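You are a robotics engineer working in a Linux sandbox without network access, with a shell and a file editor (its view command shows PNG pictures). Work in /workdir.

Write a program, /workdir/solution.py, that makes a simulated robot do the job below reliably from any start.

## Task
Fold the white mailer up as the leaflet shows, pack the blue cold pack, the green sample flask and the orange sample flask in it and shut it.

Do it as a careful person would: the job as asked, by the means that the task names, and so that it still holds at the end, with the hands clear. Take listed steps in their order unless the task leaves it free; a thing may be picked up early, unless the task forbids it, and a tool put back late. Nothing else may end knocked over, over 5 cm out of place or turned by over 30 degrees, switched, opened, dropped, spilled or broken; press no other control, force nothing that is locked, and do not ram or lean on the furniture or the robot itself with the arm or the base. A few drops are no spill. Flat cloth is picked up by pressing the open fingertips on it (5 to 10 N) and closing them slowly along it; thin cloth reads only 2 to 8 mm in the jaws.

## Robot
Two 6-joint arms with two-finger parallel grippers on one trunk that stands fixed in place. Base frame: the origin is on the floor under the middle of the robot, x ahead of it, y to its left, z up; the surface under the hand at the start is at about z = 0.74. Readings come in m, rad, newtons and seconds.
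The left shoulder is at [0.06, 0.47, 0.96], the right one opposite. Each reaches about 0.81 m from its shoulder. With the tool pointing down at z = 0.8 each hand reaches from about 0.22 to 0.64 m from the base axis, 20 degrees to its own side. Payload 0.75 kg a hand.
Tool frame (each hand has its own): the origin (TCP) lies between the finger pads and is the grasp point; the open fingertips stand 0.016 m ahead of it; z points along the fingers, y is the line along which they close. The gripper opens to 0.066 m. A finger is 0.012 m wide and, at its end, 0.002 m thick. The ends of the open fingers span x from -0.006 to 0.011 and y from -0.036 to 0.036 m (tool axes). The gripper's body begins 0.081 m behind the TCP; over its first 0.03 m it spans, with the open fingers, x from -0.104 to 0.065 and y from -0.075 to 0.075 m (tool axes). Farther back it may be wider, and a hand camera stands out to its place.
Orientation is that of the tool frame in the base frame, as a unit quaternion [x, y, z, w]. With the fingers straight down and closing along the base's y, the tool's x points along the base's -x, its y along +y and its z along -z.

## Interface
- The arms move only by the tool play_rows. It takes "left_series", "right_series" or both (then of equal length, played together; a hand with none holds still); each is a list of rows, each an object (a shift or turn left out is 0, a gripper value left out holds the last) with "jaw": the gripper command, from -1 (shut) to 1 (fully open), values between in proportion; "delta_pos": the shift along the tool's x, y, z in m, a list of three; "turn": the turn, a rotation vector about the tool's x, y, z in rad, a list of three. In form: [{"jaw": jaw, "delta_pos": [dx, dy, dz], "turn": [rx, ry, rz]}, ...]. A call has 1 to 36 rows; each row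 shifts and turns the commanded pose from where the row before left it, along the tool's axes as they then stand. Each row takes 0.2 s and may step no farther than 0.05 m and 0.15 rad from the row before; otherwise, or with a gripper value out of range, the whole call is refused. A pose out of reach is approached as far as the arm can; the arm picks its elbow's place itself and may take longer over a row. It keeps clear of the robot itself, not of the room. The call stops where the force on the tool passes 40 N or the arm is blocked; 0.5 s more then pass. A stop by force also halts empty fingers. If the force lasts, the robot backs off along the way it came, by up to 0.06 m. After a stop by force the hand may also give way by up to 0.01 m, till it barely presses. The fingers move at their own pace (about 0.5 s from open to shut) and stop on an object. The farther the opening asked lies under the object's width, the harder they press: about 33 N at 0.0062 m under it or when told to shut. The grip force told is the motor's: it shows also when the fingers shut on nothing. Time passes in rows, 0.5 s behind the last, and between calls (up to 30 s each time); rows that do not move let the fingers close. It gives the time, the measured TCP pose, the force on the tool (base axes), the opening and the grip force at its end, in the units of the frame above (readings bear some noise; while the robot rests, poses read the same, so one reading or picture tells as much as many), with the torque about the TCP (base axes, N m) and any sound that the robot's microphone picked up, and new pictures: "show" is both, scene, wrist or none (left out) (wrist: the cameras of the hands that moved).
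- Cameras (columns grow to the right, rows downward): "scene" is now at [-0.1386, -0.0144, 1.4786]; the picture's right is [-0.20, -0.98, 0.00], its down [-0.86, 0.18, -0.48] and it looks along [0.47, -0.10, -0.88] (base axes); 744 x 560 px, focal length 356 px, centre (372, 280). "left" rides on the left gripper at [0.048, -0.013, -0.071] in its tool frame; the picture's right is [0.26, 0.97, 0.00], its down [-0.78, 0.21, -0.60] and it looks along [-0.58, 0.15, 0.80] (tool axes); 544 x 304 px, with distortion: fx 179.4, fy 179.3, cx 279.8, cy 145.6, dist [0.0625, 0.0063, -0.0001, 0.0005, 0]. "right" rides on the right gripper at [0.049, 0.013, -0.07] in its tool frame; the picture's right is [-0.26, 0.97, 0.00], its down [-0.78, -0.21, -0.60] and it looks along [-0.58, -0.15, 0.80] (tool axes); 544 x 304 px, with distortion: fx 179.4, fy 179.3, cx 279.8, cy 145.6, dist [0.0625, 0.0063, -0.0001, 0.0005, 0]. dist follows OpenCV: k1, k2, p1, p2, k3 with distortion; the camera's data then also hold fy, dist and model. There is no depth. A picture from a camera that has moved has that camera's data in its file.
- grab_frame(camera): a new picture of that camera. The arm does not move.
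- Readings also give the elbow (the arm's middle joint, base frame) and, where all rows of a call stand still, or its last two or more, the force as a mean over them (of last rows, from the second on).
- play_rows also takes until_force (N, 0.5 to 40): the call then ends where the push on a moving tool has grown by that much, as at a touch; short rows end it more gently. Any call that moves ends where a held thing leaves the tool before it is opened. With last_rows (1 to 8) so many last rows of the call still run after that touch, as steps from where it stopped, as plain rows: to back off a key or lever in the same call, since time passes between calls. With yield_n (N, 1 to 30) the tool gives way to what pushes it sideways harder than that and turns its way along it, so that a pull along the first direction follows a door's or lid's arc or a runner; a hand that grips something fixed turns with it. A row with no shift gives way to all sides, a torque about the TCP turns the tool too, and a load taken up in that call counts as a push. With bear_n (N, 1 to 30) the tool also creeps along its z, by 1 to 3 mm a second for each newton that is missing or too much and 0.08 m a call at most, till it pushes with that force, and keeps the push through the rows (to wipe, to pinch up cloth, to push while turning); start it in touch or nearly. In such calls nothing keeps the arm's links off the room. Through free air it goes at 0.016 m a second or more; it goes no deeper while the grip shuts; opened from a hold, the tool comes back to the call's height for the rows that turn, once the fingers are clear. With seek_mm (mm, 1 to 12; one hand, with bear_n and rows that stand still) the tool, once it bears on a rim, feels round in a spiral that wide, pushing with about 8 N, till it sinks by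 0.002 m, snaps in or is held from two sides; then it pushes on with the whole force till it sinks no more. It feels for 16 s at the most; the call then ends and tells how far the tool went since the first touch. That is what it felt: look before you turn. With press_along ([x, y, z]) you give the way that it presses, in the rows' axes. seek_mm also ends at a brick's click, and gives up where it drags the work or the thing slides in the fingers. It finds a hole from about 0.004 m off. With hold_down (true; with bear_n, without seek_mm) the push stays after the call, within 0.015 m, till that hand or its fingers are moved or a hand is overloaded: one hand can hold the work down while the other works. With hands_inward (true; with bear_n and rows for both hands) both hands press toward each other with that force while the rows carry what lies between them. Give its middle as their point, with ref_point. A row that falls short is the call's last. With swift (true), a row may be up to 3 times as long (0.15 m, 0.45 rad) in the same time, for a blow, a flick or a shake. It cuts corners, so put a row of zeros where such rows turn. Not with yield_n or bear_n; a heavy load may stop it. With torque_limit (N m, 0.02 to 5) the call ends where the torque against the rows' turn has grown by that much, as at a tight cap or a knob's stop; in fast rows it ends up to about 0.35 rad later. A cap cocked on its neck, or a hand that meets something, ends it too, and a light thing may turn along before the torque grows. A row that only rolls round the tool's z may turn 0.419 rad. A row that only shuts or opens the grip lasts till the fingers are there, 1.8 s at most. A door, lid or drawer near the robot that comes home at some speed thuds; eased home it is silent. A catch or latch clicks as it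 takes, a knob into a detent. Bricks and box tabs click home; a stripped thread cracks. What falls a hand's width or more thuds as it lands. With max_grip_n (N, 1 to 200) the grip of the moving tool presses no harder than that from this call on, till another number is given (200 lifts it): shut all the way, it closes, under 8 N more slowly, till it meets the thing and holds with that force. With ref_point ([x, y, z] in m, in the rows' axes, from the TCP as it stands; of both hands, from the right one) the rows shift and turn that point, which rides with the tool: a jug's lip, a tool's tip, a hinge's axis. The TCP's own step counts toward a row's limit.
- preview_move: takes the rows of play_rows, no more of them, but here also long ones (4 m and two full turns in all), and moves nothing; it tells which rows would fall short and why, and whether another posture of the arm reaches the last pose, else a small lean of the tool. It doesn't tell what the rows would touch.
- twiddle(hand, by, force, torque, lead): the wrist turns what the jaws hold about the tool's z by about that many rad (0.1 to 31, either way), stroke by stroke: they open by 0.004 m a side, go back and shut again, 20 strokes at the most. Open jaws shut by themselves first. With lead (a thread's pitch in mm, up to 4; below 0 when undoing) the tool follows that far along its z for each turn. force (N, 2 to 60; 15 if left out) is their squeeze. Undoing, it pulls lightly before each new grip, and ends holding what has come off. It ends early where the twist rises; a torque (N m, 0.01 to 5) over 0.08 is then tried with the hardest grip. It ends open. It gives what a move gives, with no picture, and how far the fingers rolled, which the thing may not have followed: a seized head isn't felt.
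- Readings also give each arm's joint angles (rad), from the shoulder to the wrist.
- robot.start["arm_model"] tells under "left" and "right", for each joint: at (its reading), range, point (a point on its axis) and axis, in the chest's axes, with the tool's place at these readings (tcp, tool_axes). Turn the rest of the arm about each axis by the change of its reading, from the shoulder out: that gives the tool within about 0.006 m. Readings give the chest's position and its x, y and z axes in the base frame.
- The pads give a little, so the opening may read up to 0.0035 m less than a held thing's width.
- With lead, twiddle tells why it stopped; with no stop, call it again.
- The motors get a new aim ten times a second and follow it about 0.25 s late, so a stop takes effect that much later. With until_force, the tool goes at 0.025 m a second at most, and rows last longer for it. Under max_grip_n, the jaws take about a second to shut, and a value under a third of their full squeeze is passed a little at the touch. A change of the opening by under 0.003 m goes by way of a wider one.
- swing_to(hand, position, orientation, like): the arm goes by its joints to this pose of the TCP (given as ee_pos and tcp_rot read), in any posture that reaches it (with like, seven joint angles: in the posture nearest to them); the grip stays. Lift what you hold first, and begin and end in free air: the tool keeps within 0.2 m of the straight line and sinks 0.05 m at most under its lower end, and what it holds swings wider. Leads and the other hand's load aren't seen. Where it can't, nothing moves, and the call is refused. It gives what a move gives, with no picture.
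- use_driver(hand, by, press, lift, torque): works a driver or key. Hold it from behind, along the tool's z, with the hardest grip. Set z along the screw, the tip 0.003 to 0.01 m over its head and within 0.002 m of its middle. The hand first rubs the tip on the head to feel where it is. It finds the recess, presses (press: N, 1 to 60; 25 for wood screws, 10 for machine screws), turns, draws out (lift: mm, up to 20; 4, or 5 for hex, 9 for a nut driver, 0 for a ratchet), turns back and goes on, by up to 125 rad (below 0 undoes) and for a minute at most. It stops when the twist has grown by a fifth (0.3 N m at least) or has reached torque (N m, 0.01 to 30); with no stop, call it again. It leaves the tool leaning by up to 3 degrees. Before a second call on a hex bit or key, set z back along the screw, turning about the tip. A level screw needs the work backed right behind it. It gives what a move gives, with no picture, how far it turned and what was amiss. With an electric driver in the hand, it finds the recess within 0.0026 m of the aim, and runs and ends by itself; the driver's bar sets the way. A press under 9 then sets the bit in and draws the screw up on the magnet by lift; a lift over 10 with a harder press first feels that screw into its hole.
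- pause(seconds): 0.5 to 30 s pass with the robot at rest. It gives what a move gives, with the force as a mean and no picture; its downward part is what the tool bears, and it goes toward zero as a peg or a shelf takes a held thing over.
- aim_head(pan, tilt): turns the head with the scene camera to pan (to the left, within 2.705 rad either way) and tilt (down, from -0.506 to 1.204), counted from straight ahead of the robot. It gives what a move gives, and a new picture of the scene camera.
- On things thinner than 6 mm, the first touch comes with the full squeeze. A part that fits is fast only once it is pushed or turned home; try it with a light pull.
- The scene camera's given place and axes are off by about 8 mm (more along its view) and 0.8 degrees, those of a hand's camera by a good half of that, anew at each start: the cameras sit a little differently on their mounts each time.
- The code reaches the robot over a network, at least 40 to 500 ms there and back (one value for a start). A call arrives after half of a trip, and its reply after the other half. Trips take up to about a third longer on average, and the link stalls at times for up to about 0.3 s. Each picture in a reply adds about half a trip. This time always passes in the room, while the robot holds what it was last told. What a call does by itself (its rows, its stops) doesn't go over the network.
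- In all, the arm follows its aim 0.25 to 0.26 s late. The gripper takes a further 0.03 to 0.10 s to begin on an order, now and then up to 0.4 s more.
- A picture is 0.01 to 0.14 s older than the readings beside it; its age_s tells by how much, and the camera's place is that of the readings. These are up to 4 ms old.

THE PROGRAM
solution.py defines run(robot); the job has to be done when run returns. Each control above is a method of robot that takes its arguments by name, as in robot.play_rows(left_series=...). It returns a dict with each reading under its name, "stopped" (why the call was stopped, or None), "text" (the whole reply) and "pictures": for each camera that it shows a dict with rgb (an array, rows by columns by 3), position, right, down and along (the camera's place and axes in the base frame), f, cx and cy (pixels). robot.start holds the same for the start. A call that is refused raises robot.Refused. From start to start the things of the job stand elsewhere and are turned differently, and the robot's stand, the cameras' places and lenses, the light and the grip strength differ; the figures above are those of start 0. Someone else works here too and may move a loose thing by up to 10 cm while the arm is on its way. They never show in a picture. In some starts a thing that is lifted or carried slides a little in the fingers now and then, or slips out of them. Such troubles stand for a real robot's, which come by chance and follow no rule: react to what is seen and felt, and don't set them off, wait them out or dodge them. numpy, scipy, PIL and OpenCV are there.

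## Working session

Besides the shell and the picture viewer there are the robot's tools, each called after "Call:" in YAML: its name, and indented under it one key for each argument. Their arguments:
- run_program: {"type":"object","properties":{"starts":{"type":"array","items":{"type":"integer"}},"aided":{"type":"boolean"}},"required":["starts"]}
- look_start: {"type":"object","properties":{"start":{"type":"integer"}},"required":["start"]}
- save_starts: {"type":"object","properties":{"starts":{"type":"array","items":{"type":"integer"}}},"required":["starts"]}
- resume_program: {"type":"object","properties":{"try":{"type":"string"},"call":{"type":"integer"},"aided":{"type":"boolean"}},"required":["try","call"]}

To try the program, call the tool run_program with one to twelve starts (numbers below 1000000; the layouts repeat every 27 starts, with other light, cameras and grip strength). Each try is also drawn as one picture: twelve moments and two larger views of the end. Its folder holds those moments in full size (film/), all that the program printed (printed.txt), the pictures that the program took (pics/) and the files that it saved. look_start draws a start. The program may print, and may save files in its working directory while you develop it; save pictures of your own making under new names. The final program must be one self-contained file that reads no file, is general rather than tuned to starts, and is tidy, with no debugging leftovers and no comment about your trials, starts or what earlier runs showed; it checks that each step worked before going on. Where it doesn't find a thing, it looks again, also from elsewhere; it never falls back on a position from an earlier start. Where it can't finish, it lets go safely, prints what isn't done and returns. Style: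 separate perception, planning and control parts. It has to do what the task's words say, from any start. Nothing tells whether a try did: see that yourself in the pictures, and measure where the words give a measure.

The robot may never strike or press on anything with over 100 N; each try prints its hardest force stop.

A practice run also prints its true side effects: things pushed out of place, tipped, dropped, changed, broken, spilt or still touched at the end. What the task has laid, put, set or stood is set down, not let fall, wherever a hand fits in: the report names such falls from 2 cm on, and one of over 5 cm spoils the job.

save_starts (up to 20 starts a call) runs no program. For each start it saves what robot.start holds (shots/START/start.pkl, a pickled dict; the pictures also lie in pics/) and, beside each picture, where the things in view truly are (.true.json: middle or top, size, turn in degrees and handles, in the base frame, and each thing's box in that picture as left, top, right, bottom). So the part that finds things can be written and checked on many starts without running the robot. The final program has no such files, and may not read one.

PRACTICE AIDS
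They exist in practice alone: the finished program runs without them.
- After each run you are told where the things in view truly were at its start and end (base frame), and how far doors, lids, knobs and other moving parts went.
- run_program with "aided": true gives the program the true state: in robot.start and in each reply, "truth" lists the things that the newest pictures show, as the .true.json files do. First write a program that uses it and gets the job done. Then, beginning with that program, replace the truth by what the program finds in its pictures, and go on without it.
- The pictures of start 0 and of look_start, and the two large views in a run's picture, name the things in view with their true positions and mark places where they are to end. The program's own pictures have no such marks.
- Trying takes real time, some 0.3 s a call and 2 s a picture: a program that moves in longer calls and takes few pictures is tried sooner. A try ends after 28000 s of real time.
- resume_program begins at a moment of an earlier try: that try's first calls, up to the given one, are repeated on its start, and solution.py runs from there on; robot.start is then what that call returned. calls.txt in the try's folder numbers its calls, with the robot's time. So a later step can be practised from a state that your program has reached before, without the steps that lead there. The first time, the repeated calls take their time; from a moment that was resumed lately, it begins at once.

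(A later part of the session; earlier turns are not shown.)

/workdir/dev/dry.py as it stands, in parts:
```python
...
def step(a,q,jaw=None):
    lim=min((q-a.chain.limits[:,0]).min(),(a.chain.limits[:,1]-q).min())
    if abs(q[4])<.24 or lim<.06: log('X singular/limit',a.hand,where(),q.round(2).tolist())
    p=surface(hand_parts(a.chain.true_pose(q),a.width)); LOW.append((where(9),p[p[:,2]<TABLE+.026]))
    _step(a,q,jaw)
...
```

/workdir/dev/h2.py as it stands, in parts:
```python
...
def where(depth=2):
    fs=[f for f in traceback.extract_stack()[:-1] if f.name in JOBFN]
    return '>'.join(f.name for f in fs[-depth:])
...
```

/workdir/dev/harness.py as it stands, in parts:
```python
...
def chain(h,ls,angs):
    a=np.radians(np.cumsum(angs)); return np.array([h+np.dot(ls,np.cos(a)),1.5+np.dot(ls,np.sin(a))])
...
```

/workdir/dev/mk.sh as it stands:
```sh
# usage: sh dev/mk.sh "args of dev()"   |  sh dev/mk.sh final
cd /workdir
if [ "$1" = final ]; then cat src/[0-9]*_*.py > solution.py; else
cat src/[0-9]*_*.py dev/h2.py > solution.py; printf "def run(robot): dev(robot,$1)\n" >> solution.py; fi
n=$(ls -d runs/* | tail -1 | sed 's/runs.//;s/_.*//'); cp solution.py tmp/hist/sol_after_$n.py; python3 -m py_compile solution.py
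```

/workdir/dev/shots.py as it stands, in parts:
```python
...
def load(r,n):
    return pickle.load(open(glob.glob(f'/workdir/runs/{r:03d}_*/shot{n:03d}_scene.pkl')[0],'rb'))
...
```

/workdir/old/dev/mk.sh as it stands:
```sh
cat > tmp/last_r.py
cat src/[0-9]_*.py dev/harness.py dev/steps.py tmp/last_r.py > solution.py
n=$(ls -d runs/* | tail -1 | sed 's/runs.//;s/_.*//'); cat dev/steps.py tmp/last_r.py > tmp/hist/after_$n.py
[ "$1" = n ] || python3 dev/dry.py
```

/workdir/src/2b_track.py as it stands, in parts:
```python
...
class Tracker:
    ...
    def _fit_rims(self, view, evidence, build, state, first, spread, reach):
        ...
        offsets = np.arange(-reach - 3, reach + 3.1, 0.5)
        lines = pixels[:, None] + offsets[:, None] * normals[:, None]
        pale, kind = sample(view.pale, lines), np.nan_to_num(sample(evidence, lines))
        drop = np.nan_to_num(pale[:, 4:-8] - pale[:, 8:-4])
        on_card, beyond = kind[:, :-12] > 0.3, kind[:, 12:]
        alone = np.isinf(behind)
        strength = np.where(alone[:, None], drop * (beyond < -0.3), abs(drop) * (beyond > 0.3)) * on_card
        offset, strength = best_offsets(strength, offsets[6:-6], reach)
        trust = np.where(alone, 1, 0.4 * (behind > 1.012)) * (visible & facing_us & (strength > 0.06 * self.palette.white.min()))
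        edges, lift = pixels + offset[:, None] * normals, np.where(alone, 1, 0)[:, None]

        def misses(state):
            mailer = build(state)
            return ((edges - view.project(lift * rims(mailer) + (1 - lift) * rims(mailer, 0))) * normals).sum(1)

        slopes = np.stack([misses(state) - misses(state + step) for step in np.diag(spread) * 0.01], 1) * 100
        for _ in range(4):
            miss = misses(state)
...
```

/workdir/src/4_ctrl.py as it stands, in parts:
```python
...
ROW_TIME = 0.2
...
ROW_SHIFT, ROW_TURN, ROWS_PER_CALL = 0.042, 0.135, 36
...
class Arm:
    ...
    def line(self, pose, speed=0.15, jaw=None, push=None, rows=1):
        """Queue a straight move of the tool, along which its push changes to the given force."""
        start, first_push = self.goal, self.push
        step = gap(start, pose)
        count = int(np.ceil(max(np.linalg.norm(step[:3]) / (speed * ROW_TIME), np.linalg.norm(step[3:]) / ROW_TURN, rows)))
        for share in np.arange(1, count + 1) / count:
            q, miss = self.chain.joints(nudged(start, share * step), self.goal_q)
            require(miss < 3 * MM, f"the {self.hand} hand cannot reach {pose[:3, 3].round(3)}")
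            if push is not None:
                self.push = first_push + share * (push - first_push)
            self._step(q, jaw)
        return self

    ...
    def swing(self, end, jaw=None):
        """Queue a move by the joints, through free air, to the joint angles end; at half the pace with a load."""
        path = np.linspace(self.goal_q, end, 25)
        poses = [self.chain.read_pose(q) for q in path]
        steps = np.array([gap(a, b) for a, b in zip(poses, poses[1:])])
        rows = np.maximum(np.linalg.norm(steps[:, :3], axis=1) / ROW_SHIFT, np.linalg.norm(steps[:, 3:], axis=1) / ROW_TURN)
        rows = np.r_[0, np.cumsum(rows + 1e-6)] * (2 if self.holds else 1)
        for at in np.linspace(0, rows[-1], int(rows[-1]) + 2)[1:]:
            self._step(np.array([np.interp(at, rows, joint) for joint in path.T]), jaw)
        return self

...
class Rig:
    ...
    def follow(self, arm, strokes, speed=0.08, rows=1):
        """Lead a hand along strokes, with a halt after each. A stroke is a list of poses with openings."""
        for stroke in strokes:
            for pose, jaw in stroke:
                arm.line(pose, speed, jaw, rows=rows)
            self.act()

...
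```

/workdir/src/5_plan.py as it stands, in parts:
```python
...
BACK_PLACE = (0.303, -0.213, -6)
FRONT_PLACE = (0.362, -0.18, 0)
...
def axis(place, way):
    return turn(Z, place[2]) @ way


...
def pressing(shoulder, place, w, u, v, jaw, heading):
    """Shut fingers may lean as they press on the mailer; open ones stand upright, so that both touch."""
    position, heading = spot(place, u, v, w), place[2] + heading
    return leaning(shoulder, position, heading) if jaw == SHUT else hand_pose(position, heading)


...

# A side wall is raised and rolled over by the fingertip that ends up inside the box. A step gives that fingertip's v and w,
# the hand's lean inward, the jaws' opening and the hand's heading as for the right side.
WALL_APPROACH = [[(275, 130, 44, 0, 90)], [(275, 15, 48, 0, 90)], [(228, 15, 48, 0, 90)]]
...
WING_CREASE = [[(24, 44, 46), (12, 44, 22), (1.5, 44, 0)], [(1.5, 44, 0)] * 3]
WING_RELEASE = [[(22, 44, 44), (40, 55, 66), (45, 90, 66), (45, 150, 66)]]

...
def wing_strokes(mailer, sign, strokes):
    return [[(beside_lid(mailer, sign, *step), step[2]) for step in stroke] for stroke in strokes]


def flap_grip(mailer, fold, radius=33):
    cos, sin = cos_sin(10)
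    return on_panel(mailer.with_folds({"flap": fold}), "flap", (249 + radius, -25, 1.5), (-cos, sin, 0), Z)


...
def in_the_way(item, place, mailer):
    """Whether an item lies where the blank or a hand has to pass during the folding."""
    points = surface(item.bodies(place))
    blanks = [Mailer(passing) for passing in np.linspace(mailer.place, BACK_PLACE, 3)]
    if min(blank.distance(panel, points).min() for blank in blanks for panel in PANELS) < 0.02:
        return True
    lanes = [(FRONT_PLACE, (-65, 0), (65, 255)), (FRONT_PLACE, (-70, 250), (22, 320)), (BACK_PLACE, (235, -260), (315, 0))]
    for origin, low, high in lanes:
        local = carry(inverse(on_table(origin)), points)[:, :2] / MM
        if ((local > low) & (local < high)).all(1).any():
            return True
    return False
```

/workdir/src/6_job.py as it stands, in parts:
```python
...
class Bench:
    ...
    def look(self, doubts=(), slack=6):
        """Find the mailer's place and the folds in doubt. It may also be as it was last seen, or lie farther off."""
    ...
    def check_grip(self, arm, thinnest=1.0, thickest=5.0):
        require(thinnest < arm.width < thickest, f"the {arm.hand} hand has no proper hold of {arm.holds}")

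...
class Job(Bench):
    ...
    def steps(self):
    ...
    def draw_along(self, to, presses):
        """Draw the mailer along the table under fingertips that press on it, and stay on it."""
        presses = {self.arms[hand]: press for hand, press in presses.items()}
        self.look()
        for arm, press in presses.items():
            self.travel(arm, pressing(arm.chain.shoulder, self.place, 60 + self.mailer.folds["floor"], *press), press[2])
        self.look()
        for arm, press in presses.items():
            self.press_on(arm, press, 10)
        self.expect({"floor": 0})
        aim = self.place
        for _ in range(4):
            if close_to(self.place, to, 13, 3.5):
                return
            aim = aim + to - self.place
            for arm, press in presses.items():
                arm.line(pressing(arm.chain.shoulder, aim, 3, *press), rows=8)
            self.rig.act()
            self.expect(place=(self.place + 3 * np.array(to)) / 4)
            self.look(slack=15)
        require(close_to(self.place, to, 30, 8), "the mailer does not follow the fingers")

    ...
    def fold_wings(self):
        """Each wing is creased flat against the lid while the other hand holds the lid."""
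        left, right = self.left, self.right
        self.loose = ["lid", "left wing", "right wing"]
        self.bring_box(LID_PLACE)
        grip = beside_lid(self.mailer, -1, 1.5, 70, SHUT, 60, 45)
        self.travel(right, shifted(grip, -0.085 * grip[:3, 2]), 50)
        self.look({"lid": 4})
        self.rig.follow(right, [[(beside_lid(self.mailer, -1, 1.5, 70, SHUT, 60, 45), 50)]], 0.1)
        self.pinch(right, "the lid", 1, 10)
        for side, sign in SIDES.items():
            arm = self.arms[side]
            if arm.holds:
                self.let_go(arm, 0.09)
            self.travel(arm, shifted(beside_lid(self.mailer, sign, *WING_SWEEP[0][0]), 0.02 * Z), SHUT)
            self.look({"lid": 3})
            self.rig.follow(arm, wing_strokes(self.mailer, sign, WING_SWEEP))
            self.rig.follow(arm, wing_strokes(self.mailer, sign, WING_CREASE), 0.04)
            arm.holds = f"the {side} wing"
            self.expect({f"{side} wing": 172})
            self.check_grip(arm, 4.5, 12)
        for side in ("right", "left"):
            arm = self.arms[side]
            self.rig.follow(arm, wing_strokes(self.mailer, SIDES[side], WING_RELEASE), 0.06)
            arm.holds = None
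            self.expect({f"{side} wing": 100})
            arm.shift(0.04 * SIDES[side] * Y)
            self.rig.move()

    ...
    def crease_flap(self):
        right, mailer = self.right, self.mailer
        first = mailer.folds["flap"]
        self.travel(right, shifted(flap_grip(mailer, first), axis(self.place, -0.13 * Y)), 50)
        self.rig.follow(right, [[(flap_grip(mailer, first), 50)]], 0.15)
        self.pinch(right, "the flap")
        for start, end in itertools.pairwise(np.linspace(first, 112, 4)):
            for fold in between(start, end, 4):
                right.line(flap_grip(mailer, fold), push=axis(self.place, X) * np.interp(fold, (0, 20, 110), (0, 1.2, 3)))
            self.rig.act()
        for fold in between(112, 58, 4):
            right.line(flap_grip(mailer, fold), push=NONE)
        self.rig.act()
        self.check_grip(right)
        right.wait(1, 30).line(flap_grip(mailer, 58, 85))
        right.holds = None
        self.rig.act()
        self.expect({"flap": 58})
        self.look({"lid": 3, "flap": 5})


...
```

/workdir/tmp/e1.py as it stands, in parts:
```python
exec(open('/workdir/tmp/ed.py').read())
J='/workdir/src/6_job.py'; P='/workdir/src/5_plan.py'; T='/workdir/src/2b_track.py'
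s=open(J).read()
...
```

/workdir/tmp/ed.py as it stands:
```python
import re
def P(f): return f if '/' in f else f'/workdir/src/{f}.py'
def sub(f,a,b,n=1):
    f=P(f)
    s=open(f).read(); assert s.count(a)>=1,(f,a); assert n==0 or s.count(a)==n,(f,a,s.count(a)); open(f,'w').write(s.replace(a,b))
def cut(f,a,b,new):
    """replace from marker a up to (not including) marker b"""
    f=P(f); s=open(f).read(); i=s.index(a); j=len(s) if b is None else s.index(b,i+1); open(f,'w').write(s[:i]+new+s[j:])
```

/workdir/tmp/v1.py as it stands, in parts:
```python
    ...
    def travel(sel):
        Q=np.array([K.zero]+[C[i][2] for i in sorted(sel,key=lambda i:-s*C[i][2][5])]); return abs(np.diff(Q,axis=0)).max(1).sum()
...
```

```bash
cd /workdir; for x in 2b_track:191 4_ctrl:110 4_ctrl:130 5_plan:191 5_plan:391 6_job:242 6_job:826; do sed -n "${x#*:}p" src/${x%:*}.py; done; cat > tmp/e.py <<'E'
exec(open('/workdir/tmp/ed.py').read())
sub('2b_track','''        trust = np.where(alone, 1, 0.4 * (behind > 1.012)) * (visible & facing_us & (strength > 0.06 * self.palette.white.min()))
''','''        plain = visible & facing_us & (strength > 0.06 * self.palette.white.min())
        trust = np.where(alone, 1, 0.4 * (behind > 1.012)) * plain
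''')
sub('4_ctrl','''        count = int(np.ceil(max(np.linalg.norm(step[:3]) / (speed * ROW_TIME), np.linalg.norm(step[3:]) / ROW_TURN, rows)))
''','''        length, angle = np.linalg.norm(step.reshape(2, 3), axis=1)
        count = int(np.ceil(max(length / (speed * ROW_TIME), angle / ROW_TURN, rows)))
''')
sub('4_ctrl','''        rows = np.maximum(np.linalg.norm(steps[:, :3], axis=1) / ROW_SHIFT, np.linalg.norm(steps[:, 3:], axis=1) / ROW_TURN)
''','''        rows = (np.linalg.norm(steps.reshape(-1, 2, 3), axis=2) / [ROW_SHIFT, ROW_TURN]).max(1)
''')
sub('5_plan','''# A side wall is raised and rolled over by the fingertip that ends up inside the box. A step gives that fingertip's v and w,
# the hand's lean inward, the jaws' opening and the hand's heading as for the right side.''','''# A side wall is raised and rolled over by the fingertip that ends up inside the box. A step gives that
# fingertip's v and w, the hand's lean inward, the jaws' opening and the hand's heading as for the right side.''')
sub('5_plan','''(FRONT_PLACE, (-70, 250), (22, 320)), (BACK_PLACE''','''(FRONT_PLACE, (-70, 250), (22, 320)),
             (BACK_PLACE''')
sub('6_job','''        self.look()
        for arm, press in presses.items():
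            self.travel(arm, pressing(arm.chain.shoulder, self.place, 60 + self.mailer.folds["floor"], *press), press[2])
''','''        self.look()
        above = 60 + self.mailer.folds["floor"]
        for arm, press in presses.items():
            self.travel(arm, pressing(arm.chain.shoulder, self.place, above, *press), press[2])
''')
sub('6_job','''                right.line(flap_grip(mailer, fold), push=axis(self.place, X) * np.interp(fold, (0, 20, 110), (0, 1.2, 3)))
''','''                force = np.interp(fold, (0, 20, 110), (0, 1.2, 3))
                right.line(flap_grip(mailer, fold), push=force * axis(self.place, X))
''')
E
python3 tmp/e.py; python3 dev/dry.py 3 | tail -16; sh dev/mk.sh final
```

```text
        trust = np.where(alone, 1, 0.4 * (behind > 1.012)) * (visible & facing_us & (strength > 0.06 * self.palette.white.min()))
        count = int(np.ceil(max(np.linalg.norm(step[:3]) / (speed * ROW_TIME), np.linalg.norm(step[3:]) / ROW_TURN, rows)))
        rows = np.maximum(np.linalg.norm(steps[:, :3], axis=1) / ROW_SHIFT, np.linalg.norm(steps[:, 3:], axis=1) / ROW_TURN)
# A side wall is raised and rolled over by the fingertip that ends up inside the box. A step gives that fingertip's v and w,
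    lanes = [(FRONT_PLACE, (-65, 0), (65, 255)), (FRONT_PLACE, (-70, 250), (22, 320)), (BACK_PLACE, (235, -260), (315, 0))]
            self.travel(arm, pressing(arm.chain.shoulder, self.place, 60 + self.mailer.folds["floor"], *press), press[2])
                right.line(flap_grip(mailer, fold), push=axis(self.place, X) * np.interp(fold, (0, 20, 110), (0, 1.2, 3)))
S ck#2 t4 real 0 step 1: make room for the folding
I drag the blue cold pack left (414 66 -27.0) (415 115 -27.0)
I drag the orange sample flask right (567 -419 -91.0) (465 -470 -91.0)
S ck#14 t24 real 1 step 2: take hold of the blank
S ck#40 t62 real 1 step 3: fold up the back wall
S ck#79 t130 real 1 step 4: fold up the front wall
S ck#93 t154 real 2 step 5: fold the left wall over its ears
S ck#151 t248 real 2 step 6: fold the right wall over its ears
S ck#204 t329 real 3 step 7: pack the blue cold pack
I drag the blue cold pack left (415 115 -27.0) (380 -20 -27.0)
S ck#225 t380 real 4 step 8: pack the green sample flask
I drag the green sample flask left (525 15 -95.0) (380 -20 -95.0)
S ck#241 t423 real 4 step 9: pack the orange sample flask
S ck#255 t458 real 5 step 10: fold the lid's wings
S ck#277 t498 real 5 step 11: tuck the flap in and shut the lid
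S END ck#303 t550 real 6 -
```

Call:
run_program:
  starts: [1000,1001,1002,1003]

```text
start 1000: the program ran to its end; ended at 639 s after 431 calls; force stops 0; side effects: none; picture: runs/115_start1000/film.png
truly, at the start (base frame, m): white mailer middle [0.264, -0.191, 0.741], turned -86.0 degrees; blue cold pack middle [0.332, 0.104, 0.748], turned 13.0 degrees; white mailer inside top [0.268, -0.191, 0.743], turned -86.0 degrees; green sample flask middle [0.582, 0.0, 0.749], turned -74.0 degrees; orange sample flask middle [0.471, -0.399, 0.749], turned -113.0 degrees; white mailer left back ear middle [0.35, -0.068, 0.741], turned to 0.0 degrees (shut 90.0, open 0.0); white mailer left wall top middle [0.251, -0.02, 0.741], turned to 0.0 degrees (shut 90.0, open 0.0); white mailer left inner wall middle [0.248, 0.02, 0.741], turned to 0.0 degrees (shut 90.0, open 0.0); white mailer left lid wing middle [0.446, -0.067, 0.741], turned to 0.0 degrees (shut 90.0, open 0.0); white mailer left outer wall middle [0.254, -0.06, 0.741], turned to -0.0 degrees (shut 90.0, open 0.0); white mailer back wall middle [0.36, -0.184, 0.741], turned to -0.0 degrees (shut 90.0, open 0.0); white mailer right inner wall middle [0.28, -0.403, 0.741], turned to 0.0 degrees (shut 90.0, open 0.0); white mailer right back ear middle [0.368, -0.3, 0.741], turned to 0.0 degrees (shut 90.0, open 0.0); white mailer right wall top middle [0.277, -0.362, 0.741], turned to 0.0 degrees (shut 90.0, open 0.0); white mailer lid middle [0.455, -0.176, 0.741], turned to -0.0 degrees (shut 90.0, open 0.0); white mailer right lid wing middle [0.463, -0.286, 0.741], turned to 0.0 degrees (shut 90.0, open 0.0)
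truly, at the end (base frame, m): blue cold pack middle [0.355, -0.121, 0.751], turned -4.0 degrees; green sample flask middle [0.36, -0.056, 0.752], turned -3.0 degrees; yellow cream spout middle [0.291, 0.262, 0.76], turned -55.0 degrees; white mailer left wall top middle [0.361, 0.003, 0.816], turned to 92.9 degrees (shut 90.0, open 0.0); white mailer left outer wall middle [0.361, 0.007, 0.779], turned to 89.6 degrees (shut 90.0, open 0.0); milk tank middle [0.515, 0.245, 0.782], turned -90.0 degrees; white mailer left inner wall middle [0.361, -0.001, 0.779], turned to 86.6 degrees (shut 90.0, open 0.0); white mailer right wall top middle [0.357, -0.177, 0.816], turned to 91.1 degrees (shut 90.0, open 0.0); orange float middle [0.325, 0.415, 0.75], turned -90.0 degrees; brass bowl nut middle [0.215, 0.4, 0.746], turned 180.0 degrees; white mailer right outer wall middle [0.357, -0.18, 0.779], turned to 89.6 degrees (shut 90.0, open 0.0); white mailer right inner wall middle [0.357, -0.173, 0.779], turned to 88.3 degrees (shut 90.0, open 0.0); white mailer lid middle [0.365, -0.087, 0.814], turned to 95.6 degrees (shut 90.0, open 0.0); white mailer right lid wing middle [0.365, -0.168, 0.786], turned to 92.9 degrees (shut 90.0, open 0.0); blue float chamber middle [0.47, 0.415, 0.758], turned -90.0 degrees; white mailer tuck flap middle [0.305, -0.086, 0.778], turned to 83.6 degrees (shut 90.0, open 0.0)
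truly, parts that move: white mailer left back ear turns from 90 (shut) to 0 (open) degrees: 0 at the start, -69.6 to 142.1 on the way, 89.5 at the end; white mailer left wall top turns from 90 (shut) to 0 (open) degrees: 0 at the start, -1.3 to 98.1 on the way, 92.9 at the end; white mailer left inner wall turns from 90 (shut) to 0 (open) degrees: 0 at the start, 0 to 110.1 on the way, 86.6 at the end; white mailer left lid wing turns from 90 (shut) to 0 (open) degrees: 0 at the start, -9.2 to 172 on the way, 103.1 at the end; white mailer left outer wall turns from 90 (shut) to 0 (open) degrees: -0 at the start, -0.9 to 90.3 on the way, 89.6 at the end; white mailer back wall turns from 90 (shut) to 0 (open) degrees: -0 at the start, -0.9 to 160.4 on the way, 86.7 at the end; white mailer right inner wall turns from 90 (shut) to 0 (open) degrees: 0 at the start, -0.2 to 110.8 on the way, 88.3 at the end; white mailer right back ear turns from 90 (shut) to 0 (open) degrees: 0 at the start, -69.6 to 151.3 on the way, 89.5 at the end
The mailer is folded, packed and shut.

start 1001: the program ran to its end; ended at 639 s after 424 calls; force stops 0; side effects: none; picture: runs/115_start1001/film.png
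truly, at the start (base frame, m): white mailer middle [0.281, -0.218, 0.741], turned -87.0 degrees; blue cold pack middle [0.355, 0.085, 0.748], turned -21.0 degrees; white mailer inside top [0.285, -0.218, 0.743], turned -87.0 degrees; green sample flask middle [0.485, 0.019, 0.749], turned -100.0 degrees; orange sample flask middle [0.426, -0.479, 0.749], turned -120.0 degrees; white mailer left inner wall middle [0.27, -0.006, 0.741], turned to 0.0 degrees (shut 90.0, open 0.0); white mailer left wall top middle [0.272, -0.046, 0.741], turned to 0.0 degrees (shut 90.0, open 0.0); white mailer left back ear middle [0.37, -0.097, 0.741], turned to 0.0 degrees (shut 90.0, open 0.0); white mailer left outer wall middle [0.274, -0.087, 0.741], turned to -0.0 degrees (shut 90.0, open 0.0); white mailer left lid wing middle [0.466, -0.098, 0.741], turned to 0.0 degrees (shut 90.0, open 0.0); white mailer back wall middle [0.378, -0.213, 0.741], turned to -0.0 degrees (shut 90.0, open 0.0); white mailer lid middle [0.472, -0.208, 0.741], turned to -0.0 degrees (shut 90.0, open 0.0); white mailer right wall top middle [0.29, -0.39, 0.741], turned to 0.0 degrees (shut 90.0, open 0.0); white mailer right outer wall middle [0.288, -0.349, 0.741], turned to -0.0 degrees (shut 90.0, open 0.0); white mailer right back ear middle [0.382, -0.329, 0.741], turned to 0.0 degrees (shut 90.0, open 0.0); white mailer right inner wall middle [0.292, -0.43, 0.741], turned to 0.0 degrees (shut 90.0, open 0.0)
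truly, at the end (base frame, m): white mailer middle [0.356, -0.088, 0.741], turned -90.0 degrees; green sample flask middle [0.357, -0.058, 0.752], turned 1.0 degrees; yellow cream spout middle [0.291, 0.262, 0.76], turned -55.0 degrees; white mailer left wall top middle [0.355, 0.003, 0.816], turned to 92.0 degrees (shut 90.0, open 0.0); milk tank middle [0.515, 0.245, 0.782], turned -90.0 degrees; white mailer left inner wall middle [0.355, -0.001, 0.779], turned to 87.4 degrees (shut 90.0, open 0.0); white mailer right wall top middle [0.356, -0.178, 0.817], turned to 89.2 degrees (shut 90.0, open 0.0); orange float middle [0.325, 0.415, 0.75], turned -90.0 degrees; brass bowl nut middle [0.215, 0.4, 0.746], turned 180.0 degrees; white mailer right outer wall middle [0.356, -0.181, 0.779], turned to 89.6 degrees (shut 90.0, open 0.0); white mailer lid middle [0.357, -0.088, 0.814], turned to 92.5 degrees (shut 90.0, open 0.0); white mailer right inner wall middle [0.356, -0.174, 0.78], turned to 90.2 degrees (shut 90.0, open 0.0); white mailer right lid wing middle [0.359, -0.168, 0.786], turned to 93.0 degrees (shut 90.0, open 0.0); blue float chamber middle [0.47, 0.415, 0.758], turned -90.0 degrees; white mailer tuck flap middle [0.3, -0.088, 0.778], turned to 86.9 degrees (shut 90.0, open 0.0); white mailer front wall middle [0.293, -0.088, 0.779], turned to 84.6 degrees (shut 90.0, open 0.0)
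truly, parts that move: white mailer left inner wall turns from 90 (shut) to 0 (open) degrees: 0 at the start, 0 to 109.7 on the way, 87.4 at the end; white mailer left wall top turns from 90 (shut) to 0 (open) degrees: 0 at the start, -1.1 to 97.4 on the way, 92 at the end; white mailer left back ear turns from 90 (shut) to 0 (open) degrees: 0 at the start, -70.8 to 137.7 on the way, 89.5 at the end; white mailer left outer wall turns from 90 (shut) to 0 (open) degrees: -0 at the start, -1 to 90.4 on the way, 89.6 at the end; white mailer left lid wing turns from 90 (shut) to 0 (open) degrees: 0 at the start, -10.6 to 172 on the way, 103 at the end; white mailer back wall turns from 90 (shut) to 0 (open) degrees: -0 at the start, -0.7 to 160.7 on the way, 89.8 at the end; white mailer lid turns from 90 (shut) to 0 (open) degrees: -0 at the start, -22.1 to 92.6 on the way, 92.5 at the end; white mailer right wall top turns from 90 (shut) to 0 (open) degrees: 0 at the start, -0.2 to 93.2 on the way, 89.2 at the end
The mailer is folded, packed and shut.

start 1002: the program ran to its end; ended at 663 s after 430 calls; force stops 0; side effects: none; picture: runs/115_start1002/film.png
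truly, at the start (base frame, m): white mailer middle [0.251, -0.166, 0.741], turned -104.0 degrees; blue cold pack middle [0.414, 0.066, 0.748], turned -27.0 degrees; white mailer inside top [0.255, -0.167, 0.743], turned -104.0 degrees; green sample flask middle [0.525, 0.015, 0.749], turned -95.0 degrees; orange sample flask middle [0.566, -0.419, 0.749], turned -91.0 degrees; white mailer left inner wall middle [0.303, 0.039, 0.741], turned to 0.0 degrees (shut 90.0, open 0.0); white mailer left wall top middle [0.293, 0.0, 0.741], turned to 0.0 degrees (shut 90.0, open 0.0); white mailer right lid wing middle [0.409, -0.32, 0.741], turned to 0.0 degrees (shut 90.0, open 0.0); white mailer left outer wall middle [0.283, -0.039, 0.741], turned to 0.0 degrees (shut 90.0, open 0.0); white mailer left back ear middle [0.372, -0.077, 0.741], turned to 0.0 degrees (shut 90.0, open 0.0); white mailer tuck flap middle [0.525, -0.236, 0.741], turned to -0.0 degrees (shut 90.0, open 0.0); white mailer lid middle [0.437, -0.213, 0.741], turned to -0.0 degrees (shut 90.0, open 0.0); white mailer right back ear middle [0.315, -0.303, 0.741], turned to 0.0 degrees (shut 90.0, open 0.0); white mailer left lid wing middle [0.463, -0.106, 0.741], turned to 0.0 degrees (shut 90.0, open 0.0); white mailer back wall middle [0.345, -0.19, 0.741], turned to -0.0 degrees (shut 90.0, open 0.0); milk tank middle [0.515, 0.245, 0.782], turned -90.0 degrees
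truly, at the end (base frame, m): white mailer middle [0.36, -0.087, 0.741], turned -90.0 degrees; green sample flask middle [0.364, -0.057, 0.752], turned 1.0 degrees; yellow cream spout middle [0.291, 0.262, 0.76], turned -55.0 degrees; white mailer left wall top middle [0.359, 0.003, 0.816], turned to 92.2 degrees (shut 90.0, open 0.0); white mailer left outer wall middle [0.359, 0.007, 0.779], turned to 89.6 degrees (shut 90.0, open 0.0); milk tank middle [0.515, 0.245, 0.782], turned -90.0 degrees; white mailer left inner wall middle [0.359, -0.001, 0.779], turned to 87.3 degrees (shut 90.0, open 0.0); white mailer right wall top middle [0.36, -0.177, 0.817], turned to 90.3 degrees (shut 90.0, open 0.0); orange float middle [0.325, 0.415, 0.75], turned -90.0 degrees; brass bowl nut middle [0.215, 0.4, 0.746], turned 180.0 degrees; white mailer right outer wall middle [0.36, -0.181, 0.779], turned to 89.6 degrees (shut 90.0, open 0.0); white mailer lid middle [0.363, -0.087, 0.814], turned to 93.9 degrees (shut 90.0, open 0.0); white mailer right inner wall middle [0.36, -0.173, 0.78], turned to 89.2 degrees (shut 90.0, open 0.0); white mailer right lid wing middle [0.365, -0.167, 0.786], turned to 93.7 degrees (shut 90.0, open 0.0); blue float chamber middle [0.47, 0.415, 0.758], turned -90.0 degrees; white mailer tuck flap middle [0.305, -0.087, 0.778], turned to 85.4 degrees (shut 90.0, open 0.0)
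truly, parts that move: white mailer left inner wall turns from 90 (shut) to 0 (open) degrees: 0 at the start, 0 to 109.3 on the way, 87.3 at the end; white mailer left wall top turns from 90 (shut) to 0 (open) degrees: 0 at the start, -0.4 to 98.3 on the way, 92.2 at the end; white mailer right lid wing turns from 90 (shut) to 0 (open) degrees: 0 at the start, -7.9 to 172 on the way, 93.7 at the end; white mailer left outer wall turns from 90 (shut) to 0 (open) degrees: 0 at the start, -0.6 to 90.3 on the way, 89.6 at the end; white mailer left back ear turns from 90 (shut) to 0 (open) degrees: 0 at the start, -66.7 to 137.6 on the way, 89.5 at the end; white mailer tuck flap turns from 90 (shut) to 0 (open) degrees: -0 at the start, -0 to 114.1 on the way, 85.4 at the end; white mailer lid turns from 90 (shut) to 0 (open) degrees: -0 at the start, -20.4 to 93.9 on the way, 93.9 at the end; white mailer right back ear turns from 90 (shut) to 0 (open) degrees: 0 at the start, -66.7 to 152.1 on the way, 89.5 at the end
The mailer is folded, packed and shut.

start 1003: the program ran to its end; ended at 682 s after 455 calls; force stops 1, the hardest at 40 N; side effects: none; picture: runs/115_start1003/film.png
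truly, at the start (base frame, m): white mailer middle [0.281, -0.23, 0.741], turned -76.0 degrees; blue cold pack middle [0.406, 0.1, 0.748], turned -18.0 degrees; white mailer inside top [0.285, -0.229, 0.743], turned -76.0 degrees; green sample flask middle [0.523, 0.026, 0.749], turned -53.0 degrees; orange sample flask middle [0.432, -0.425, 0.749], turned -99.0 degrees; white mailer left inner wall middle [0.231, -0.024, 0.741], turned to 0.0 degrees (shut 90.0, open 0.0); white mailer left wall top middle [0.24, -0.063, 0.741], turned to 0.0 degrees (shut 90.0, open 0.0); white mailer left outer wall middle [0.25, -0.102, 0.741], turned to -0.0 degrees (shut 90.0, open 0.0); white mailer left back ear middle [0.346, -0.094, 0.741], turned to 0.0 degrees (shut 90.0, open 0.0); white mailer right inner wall middle [0.332, -0.436, 0.741], turned to 0.0 degrees (shut 90.0, open 0.0); white mailer right wall top middle [0.322, -0.397, 0.741], turned to 0.0 degrees (shut 90.0, open 0.0); white mailer right outer wall middle [0.313, -0.357, 0.741], turned to -0.0 degrees (shut 90.0, open 0.0); white mailer left lid wing middle [0.441, -0.077, 0.741], turned to 0.0 degrees (shut 90.0, open 0.0); white mailer right back ear middle [0.402, -0.32, 0.741], turned to 0.0 degrees (shut 90.0, open 0.0); white mailer right front ear middle [0.217, -0.365, 0.741], turned to -0.0 degrees (shut 90.0, open 0.0); white mailer back wall middle [0.375, -0.207, 0.741], turned to -0.0 degrees (shut 90.0, open 0.0)
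truly, at the end (base frame, m): white mailer middle [0.353, -0.088, 0.741], turned -91.0 degrees; green sample flask middle [0.353, -0.055, 0.752], turned -1.0 degrees; yellow cream spout middle [0.291, 0.262, 0.76], turned -55.0 degrees; white mailer left wall top middle [0.354, 0.002, 0.816], turned to 92.4 degrees (shut 90.0, open 0.0); white mailer left outer wall middle [0.354, 0.006, 0.779], turned to 89.6 degrees (shut 90.0, open 0.0); milk tank middle [0.515, 0.245, 0.782], turned -90.0 degrees; white mailer left inner wall middle [0.354, -0.001, 0.779], turned to 87.1 degrees (shut 90.0, open 0.0); white mailer right wall top middle [0.351, -0.178, 0.816], turned to 91.3 degrees (shut 90.0, open 0.0); orange float middle [0.325, 0.415, 0.75], turned -90.0 degrees; brass bowl nut middle [0.215, 0.4, 0.746], turned -180.0 degrees; white mailer right outer wall middle [0.351, -0.181, 0.779], turned to 89.6 degrees (shut 90.0, open 0.0); white mailer lid middle [0.354, -0.088, 0.814], turned to 92.0 degrees (shut 90.0, open 0.0); white mailer right inner wall middle [0.351, -0.174, 0.779], turned to 88.1 degrees (shut 90.0, open 0.0); white mailer right lid wing middle [0.354, -0.168, 0.786], turned to 92.9 degrees (shut 90.0, open 0.0); blue float chamber middle [0.47, 0.415, 0.758], turned -90.0 degrees; white mailer tuck flap middle [0.297, -0.087, 0.778], turned to 87.4 degrees (shut 90.0, open 0.0)
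truly, parts that move: white mailer left inner wall turns from 90 (shut) to 0 (open) degrees: 0 at the start, 0 to 109.8 on the way, 87.1 at the end; white mailer left wall top turns from 90 (shut) to 0 (open) degrees: 0 at the start, -0.9 to 98 on the way, 92.4 at the end; white mailer left outer wall turns from 90 (shut) to 0 (open) degrees: -0 at the start, -0.6 to 90.3 on the way, 89.6 at the end; white mailer left back ear turns from 90 (shut) to 0 (open) degrees: 0 at the start, -68.9 to 136.3 on the way, 89.5 at the end; white mailer right inner wall turns from 90 (shut) to 0 (open) degrees: 0 at the start, -0.1 to 110.8 on the way, 88.1 at the end; white mailer right wall top turns from 90 (shut) to 0 (open) degrees: 0 at the start, -0.2 to 96.2 on the way, 91.3 at the end; white mailer right outer wall turns from 90 (shut) to 0 (open) degrees: -0 at the start, -0.3 to 90.3 on the way, 89.6 at the end; white mailer left lid wing turns from 90 (shut) to 0 (open) degrees: 0 at the start, -9.1 to 172 on the way, 103.1 at the end
The mailer is folded, packed and shut.
```

View /workdir/runs/115_start1003/film.png

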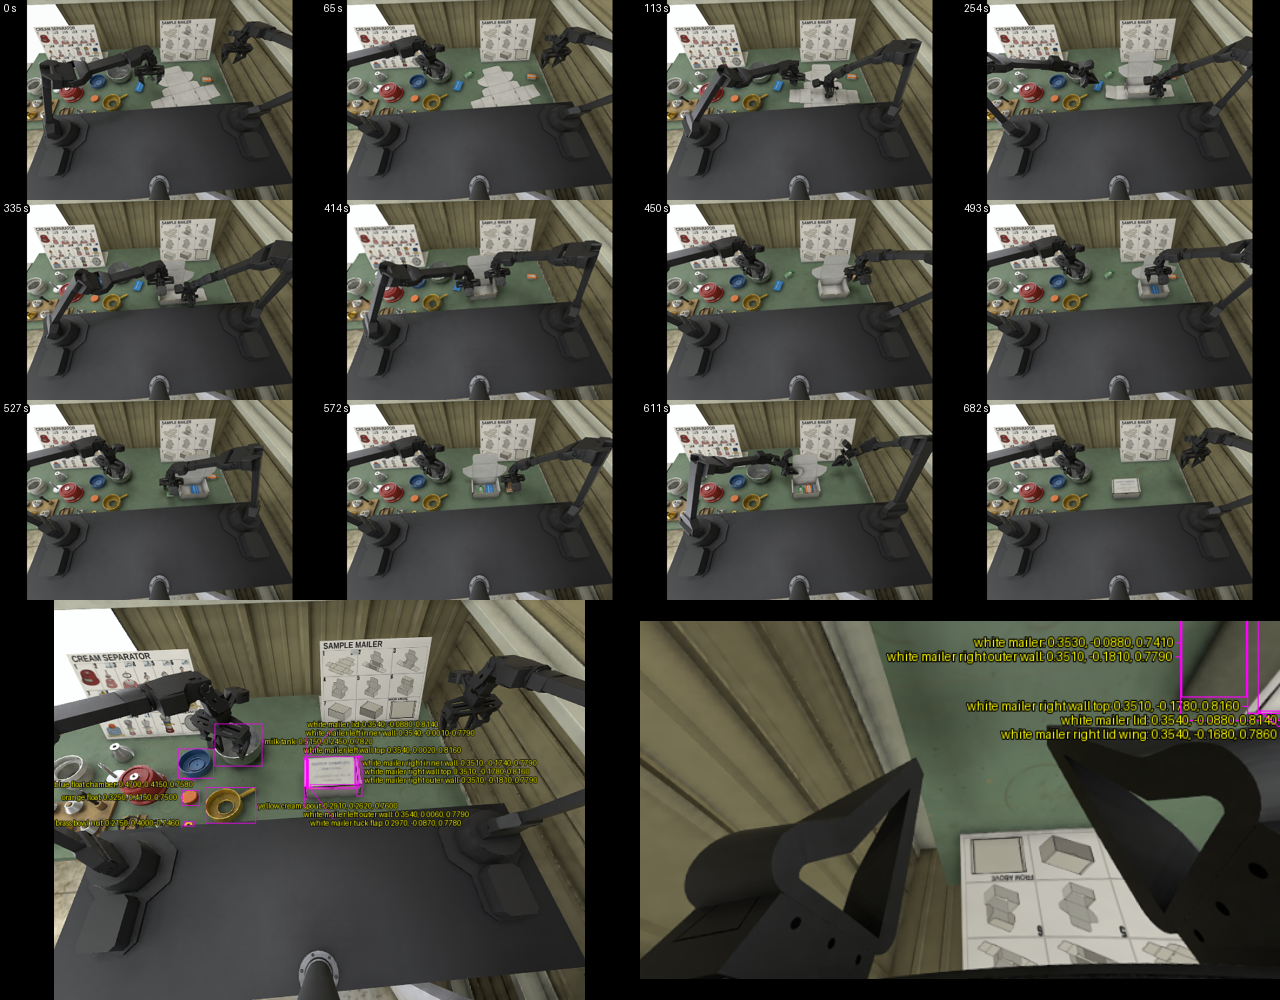

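```bash
cd /workdir; cp solution.py tmp/final_v1.py; grep -n -i "stop\|limit" runs/115_start1003/calls.txt | cut -c1-250 | head; sed -n 1,5p runs/115_start1003/calls.txt | cut -c1-250; ls runs/115_start1003 runs/115_start1003/film
```

```text
1 2.0 s play_rows
2 3.3 s play_rows
3 3.4 s grab_frame
4 3.6 s grab_frame
5 6.5 s play_rows
runs/115_start1003:
calls.txt
film
film.png
pics
printed.txt
solution.py

runs/115_start1003/film:
00_0s.png
01_65s.png
02_113s.png
03_254s.png
04_335s.png
05_414s.png
06_450s.png
07_493s.png
08_527s.png
09_572s.png
10_611s.png
11_682s.png
```

```bash
cd /workdir; ls runs | tr '\n' ' ' | tail -c 900; echo; grep -h "S END" runs/110_*/log.txt | cut -c1-200; for r in $(grep -l "Rw=1[0-9][0-9]" runs/1[01]*/log.txt runs/09*/log.txt | tail -3); do echo $r; awk '/step 10/,/S END/' $r | grep -o '^.\{0,3\}#[0-9]* [a-z_>0-9 ]\{0,30\}\|Lw=[-0-9/]*\|Rw=[-0-9/]*\| lid=[-0-9/]*' | tr '\n' ' ' | sed 's/ #/\n#/g' | grep 'w=' | cut -c1-90; done
```

```text
tart0 102_start1 102_start10 102_start11 102_start14 102_start15 102_start2 102_start5 103_start15 104_start5 105_start1 105_start11 105_start14 105_start15 105_start2 105_start5 106_start16 106_start17 106_start18 106_start19 106_start20 106_start21 106_start22 106_start23 107_start16 107_start17 107_start18 107_start19 107_start20 107_start23 107_start24 107_start25 107_start26 107_start3 107_start4 107_start6 108_start18 108_start20 108_start25 108_start26 108_start3 108_start6 109_start20 109_start25 109_start3 109_start6 110_start28 110_start29 110_start31 110_start34 110_start36 110_start39 110_start41 110_start44 110_start47 110_start50 111_start28 111_start34 111_start36 111_start39 112_start28 112_start34 112_start36 112_start39 113_start28 113_start34 113_start36 113_start39 114_start28 114_start34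 114_start36 114_start39 115_start1000 115_start1001 115_start1002 115_start1003 
S END ck#405 t727 real 1041 (352 -85 -1.0) LFe=90 LBe=90 Lo=90 Lt=92 Li=87 Rt=91 Lw=103
S END ck#433 t846 real 1170 (355 -85 0.3) LFe=90 LBe=90 Lo=90 Lt=92 Li=88 Rt=89 Lw=103
S END ck#469 t830 real 1162 (350 -88 -0.4) LFe=90 LBe=90 Lo=90 Lt=91 Li=88 Ro=90 Rt=90 Lw=103
S END ck#461 t785 real 1122 (349 -85 -0.3) LFe=90 LBe=90 Lo=90 Lt=91 Li=88 Rt=90 Lw=103
S END ck#425 t792 real 1093 (356 -84 0.8) LFe=90 LBe=90 Lo=90 Lt=92 Li=87 Rt=91 Lw=103
S END ck#397 t803 real 1148 (356 -86 0.7) LFe=90 LBe=90 Lo=90 Lt=92 Li=87 Rt=90 Lw=103
S END ck#432 t792 real 1161 (356 -87 1.0) LFe=90 LBe=90 Lo=90 Lt=92 Li=87 Rt=91 Lw=103
S END ck#412 t761 real 1121 (354 -85 -1.0) LFe=90 LBe=90 Lo=90 Lt=92 Li=88 Rt=89 Lw=103
runs/093_start13/log.txt
runs/094_start13/log.txt
runs/096_start13/log.txt
```

```bash
cd /workdir; for r in 110_start29 110_start41; do awk '/step 10/,/S END/' runs/$r/log.txt | cut -c1-175; break; done; cat > tmp/t6.py <<'E'
import pickle,glob,sys
for r in sys.argv[1:]:
    o=[]
    for f in sorted(glob.glob(f'/workdir/runs/{r}/shot*.pkl'))[-8:]:
        S=pickle.load(open(f,'rb')); T={t['name']:t for t in S['truth'] or []}
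        o.append(f"{S['n']}:"+'/'.join(str(T.get('white mailer '+k,{}).get('now','-')) for k in ('left lid wing','right lid wing')))
    print(r,*o)
E
python3 tmp/t6.py 110_start29 110_start41 110_start44; grep -l "watch" /dev/null; grep -h "Rw=1[0-9][0-9]" runs/096_start13/log.txt | grep -o '^.\{0,3\}#[0-9]* [a-z_>0-9]\{0,30\}\|Lw=[-0-9/]*\|Rw=[-0-9/]*\| lid=[-0-9/]*' | tr '\n' ' ' | sed 's/ #/\n#/g' | tail -30
```

```text
S ck#346 t614 real 887 step 10: fold the lid's wings
L #347 t614 fold_wings>bring_box (359 -85 0.1) err (2 -1 0.1) mis 0.026 0.026 |
  route fold_wings>travel right legs 3 lack 0 ends [22, 39] 0.5s
 #348 fold_wings>travel R23 [77 -132 197] e[2 -2 1] F[0 0 4] w50.1 
L #349 t622 fold_wings (360 -85 0.1) err (3 -1 0.1) lid=-5/-5 mis 0.019 0.019 |
 #350 fold_wings R5 [69 -69 137] e[-2 1 1] F[-7 -4 2] w50.1 
 #351 fold_wings>pinch R2 [71 -69 136] e[0 1 0] F[-5 -4 0] w1.9 
 #352 fold_wings>travel L13 [99 187 137] e[-1 2 -5] F[-10 4 3] w0.1 
L #353 t631 fold_wings (360 -84 0.3) err (3 -1 0.3) lid=-4/-4 mis 0.019 0.019 |
 #354 fold_wings L6 [97 129 119] e[-3 -1 -3] F[-10 6 3] w0.1 
 #355 fold_wings L4 [57 126 123] e[6 5 -5] F[12 -4 -5] w9.6 
 #356 fold_wings L3 [59 91 124] e[1 3 -4] F[-10 9 2] w65.8 
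 #357 fold_wings L4 [66 48 121] e[-2 0 -5] F[-10 9 2] w65.8 
 #358 fold_wings L3 [66 43 122] e[-3 -1 -4] F[-4 3 1] w7.2 
 #359 fold_wings L3 [66 43 122] e[-3 -1 -4] F[-2 2 1] w7.2 
 #360 fold_wings>let_go R5 [78 -134 198] e[-1 0 -1] F[0 0 -4] w26.9 
  route fold_wings>travel right legs 2 lack 0 ends [32, 37] 0.1s
 #361 fold_wings>travel R5 [99 -183 143] e[-1 2 1] F[1 0 4] w0.3 
L #362 t646 fold_wings (361 -84 -0.2) err (3 -1 -0.6) lid=-4/-4 mis 0.016 0.016 |
 #363 fold_wings R6 [98 -127 123] e[-1 3 1] F[-7 -2 2] w0.3 
 #364 fold_wings R4 [53 -123 128] e[2 -2 0] F[10 1 -5] w9.9 
 #365 fold_wings R3 [58 -89 128] e[0 -1 1] F[-7 -5 3] w66.0 
 #366 fold_wings R4 [65 -47 126] e[-3 1 0] F[-8 -5 3] w66.0 
 #367 fold_wings R3 [69 -45 125] e[1 -1 -1] F[-3 -2 2] w7.3 
 #368 fold_wings R3 [69 -45 125] e[1 -1 -1] F[-3 -3 2] w7.3 
 #369 fold_wings R11 [57 -148 128] e[-1 2 1] F[8 2 -5] w65.7 
 #370 fold_wings R2 [58 -187 128] e[0 3 1] F[7 1 -4] w65.7 
 #371 fold_wings L11 [58 149 125] e[0 -1 -2] F[9 -6 -4] w66.0 
 #372 fold_wings L2 [58 189 126] e[0 -1 -1] F[9 -5 -4] w66.0 
S ck#373 t666 real 961 step 11: tuck the flap in and shut the lid
 #374 tuck_flap>travel L25 [-5 88 109] e[0 1 -3] F[-6 8 1] w66.0 
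L #375 t672 shut>tuck_flap (362 -86 0.6) err (3 -2 -0.4) lid=-5/-6 flap=-1/nan mis 0.018 0.089 | Rw=94
 #376 shut>tuck_flap L3 [-5 85 89] e[0 -2 1] F[2 -1 3] w66.0 
 #377 shut>tuck_flap L3 [-5 87 80] e[0 0 1] F[0 -4 12] w65.9 
 #378 shut>tuck_flap L1 [-5 88 80] e[0 1 1] F[0 -1 19] w65.9 
 #379 crease_flap>travel R8 [85 -154 220] e[-1 1 -3] F[2 0 -6] w49.9 
 #380 tuck_flap>crease_flap R5 [84 -25 221] e[-2 0 -2] F[-13 -10 -3] w49.9 
 #381 crease_flap>pinch R2 [85 -24 222] e[-1 1 -1] F[-10 -9 0] w1.8 
 #382 tuck_flap>crease_flap R8 [67 -26 219] e[2 -1 0] F[6 10 1] w2.3 
 #383 tuck_flap>crease_flap R8 [53 -27 205] e[2 -2 1] F[0 1 3] w2.0 
 #384 tuck_flap>crease_flap R8 [55 -29 183] e[6 -4 1] F[-5 -4 6] w2.0 
 #385 tuck_flap>crease_flap R8 [56 -27 210] e[0 -2 -2] F[0 1 -1] w2.0 
 #386 tuck_flap>crease_flap R3 [16 -25 245] e[0 0 0] F[4 8 -1] w29.9 
L #387 t694 shut>tuck_flap>crease_flap (361 -84 0.2) err (2 -2 -1.1) lid=-5/-4 flap=58/nan mis 0.03 0.082 |
  route tuck_flap>travel right legs 2 lack 0 ends [35, 22] 0.3s
 #388 tuck_flap>travel R11 [78 -32 254] e[1 -2 0] F[-12 -11 -6] w65.7 
 #389 shut>tuck_flap R3 [78 -31 222] e[1 -1 -2] F[14 12 3] w65.7 
 #390 shut>tuck_flap R5 [26 -32 195] e[3 -2 -2] F[11 10 2] w65.8 
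 #391 shut>tuck_flap R4 [-4 -32 164] e[3 -2 3] F[9 9 2] w66.1 
 #392 shut>tuck_flap R3 [-18 -31 140] e[1 -1 2] F[6 9 1] w60.4 
 #393 shut>tuck_flap R3 [-22 -30 125] e[-2 0 1] F[4 7 0] w52.4 
 #394 shut>tuck_flap R2 [-27 -29 111] e[-1 1 2] F[-2 1 6] w51.9 
 #395 shut>tuck_flap R2 [-29 -29 95] e[2 1 5] F[-1 0 6] w51.9 
 #396 shut>tuck_flap R3 [-38 -30 98] e[7 0 5] F[3 1 -2] w66.0 
 #397 shut L5 [-4 126 128] e[1 1 -1] F[8 -8 -3] w66.1 R5 [-54 -31 101] e[6 -1 2] F[-4 -6 2] w65.5 
 #398 shut R2 [-58 -31 86] e[4 -1 3] F[1 1 4] w65.7 
 #399 shut R1 [-60 -33 79] e[2 -3 -4] F[1 1 6] w65.7 
 #400 shut R1 [-59 -33 78] e[3 -3 -5] F[-1 0 9] w65.7 
 #401 shut R1 [-59 -34 78] e[3 -4 -5] F[0 2 11] w65.2 
 #402 shut R12 [-61 -31 140] e[1 -1 -3] F[1 0 -5] w65.5 
 #403 rest>travel L18 [-42 285 220] e[-2 1 0] F[-2 0 -6] w66.1 
 #404 rest>travel R12 [-3 -365 210] e[-1 1 0] F[8 0 1] w65.5 
L #405 t727 shut (354 -86 -1.4) err (2 -1 -0.4) lid=102/nan flap=88/nan mis 0.005 | Lw=103
S END ck#405 t727 real 1041 (352 -85 -1.0) LFe=90 LBe=90 Lo=90 Lt=92 Li=87 Rt=91 Lw=103
110_start29 347:-0.1/- 349:-0.1/0.6 353:-0.1/0.6 362:172.0/0.6 375:103.6/93.8 387:103.4/- 405:103.1/- 406:103.1/-
110_start41 367:0.0/- 369:0.0/-0.8 373:0.0/-0.8 382:172.0/-0.8 395:103.6/94.9 407:103.4/- 425:103.2/- 426:103.2/-
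110_start44 339:0.0/- 341:0.0/0.7 345:0.0/0.7 354:172.0/0.7 367:103.6/95.3 379:103.5/- 397:103.1/- 398:103.1/-
#444  Rw=135  lid=-6
#446  Rw=172  lid=-5
#448  Rw=172  lid=-5 
```

```bash
cd /workdir; cat > tmp/e.py <<'E'
exec(open('/workdir/tmp/ed.py').read())
sub('5_plan','''WING_RELEASE =''','''WING_EASING = [[(15, 44, 17)]]
WING_RELEASE =''')
sub('6_job','''            self.check_grip(arm, 4.5, 12)
''','''            self.check_grip(arm, 4.5, 12)
            # A wing that is held flat for long sets too far in.
            self.rig.follow(arm, wing_strokes(self.mailer, sign, WING_EASING))
''')
E
python3 tmp/e.py; python3 dev/dry.py 3 | tail -4; sh dev/mk.sh ""; for s in $(seq 61 72); do echo -n "$s:$((s%27)) "; done
```

```text
S ck#241 t423 real 4 step 9: pack the orange sample flask
S ck#255 t458 real 5 step 10: fold the lid's wings
S ck#279 t500 real 5 step 11: tuck the flap in and shut the lid
S END ck#305 t552 real 6 -
61:7 62:8 63:9 64:10 65:11 66:12 67:13 68:14 69:15 70:16 71:17 72:18 
```

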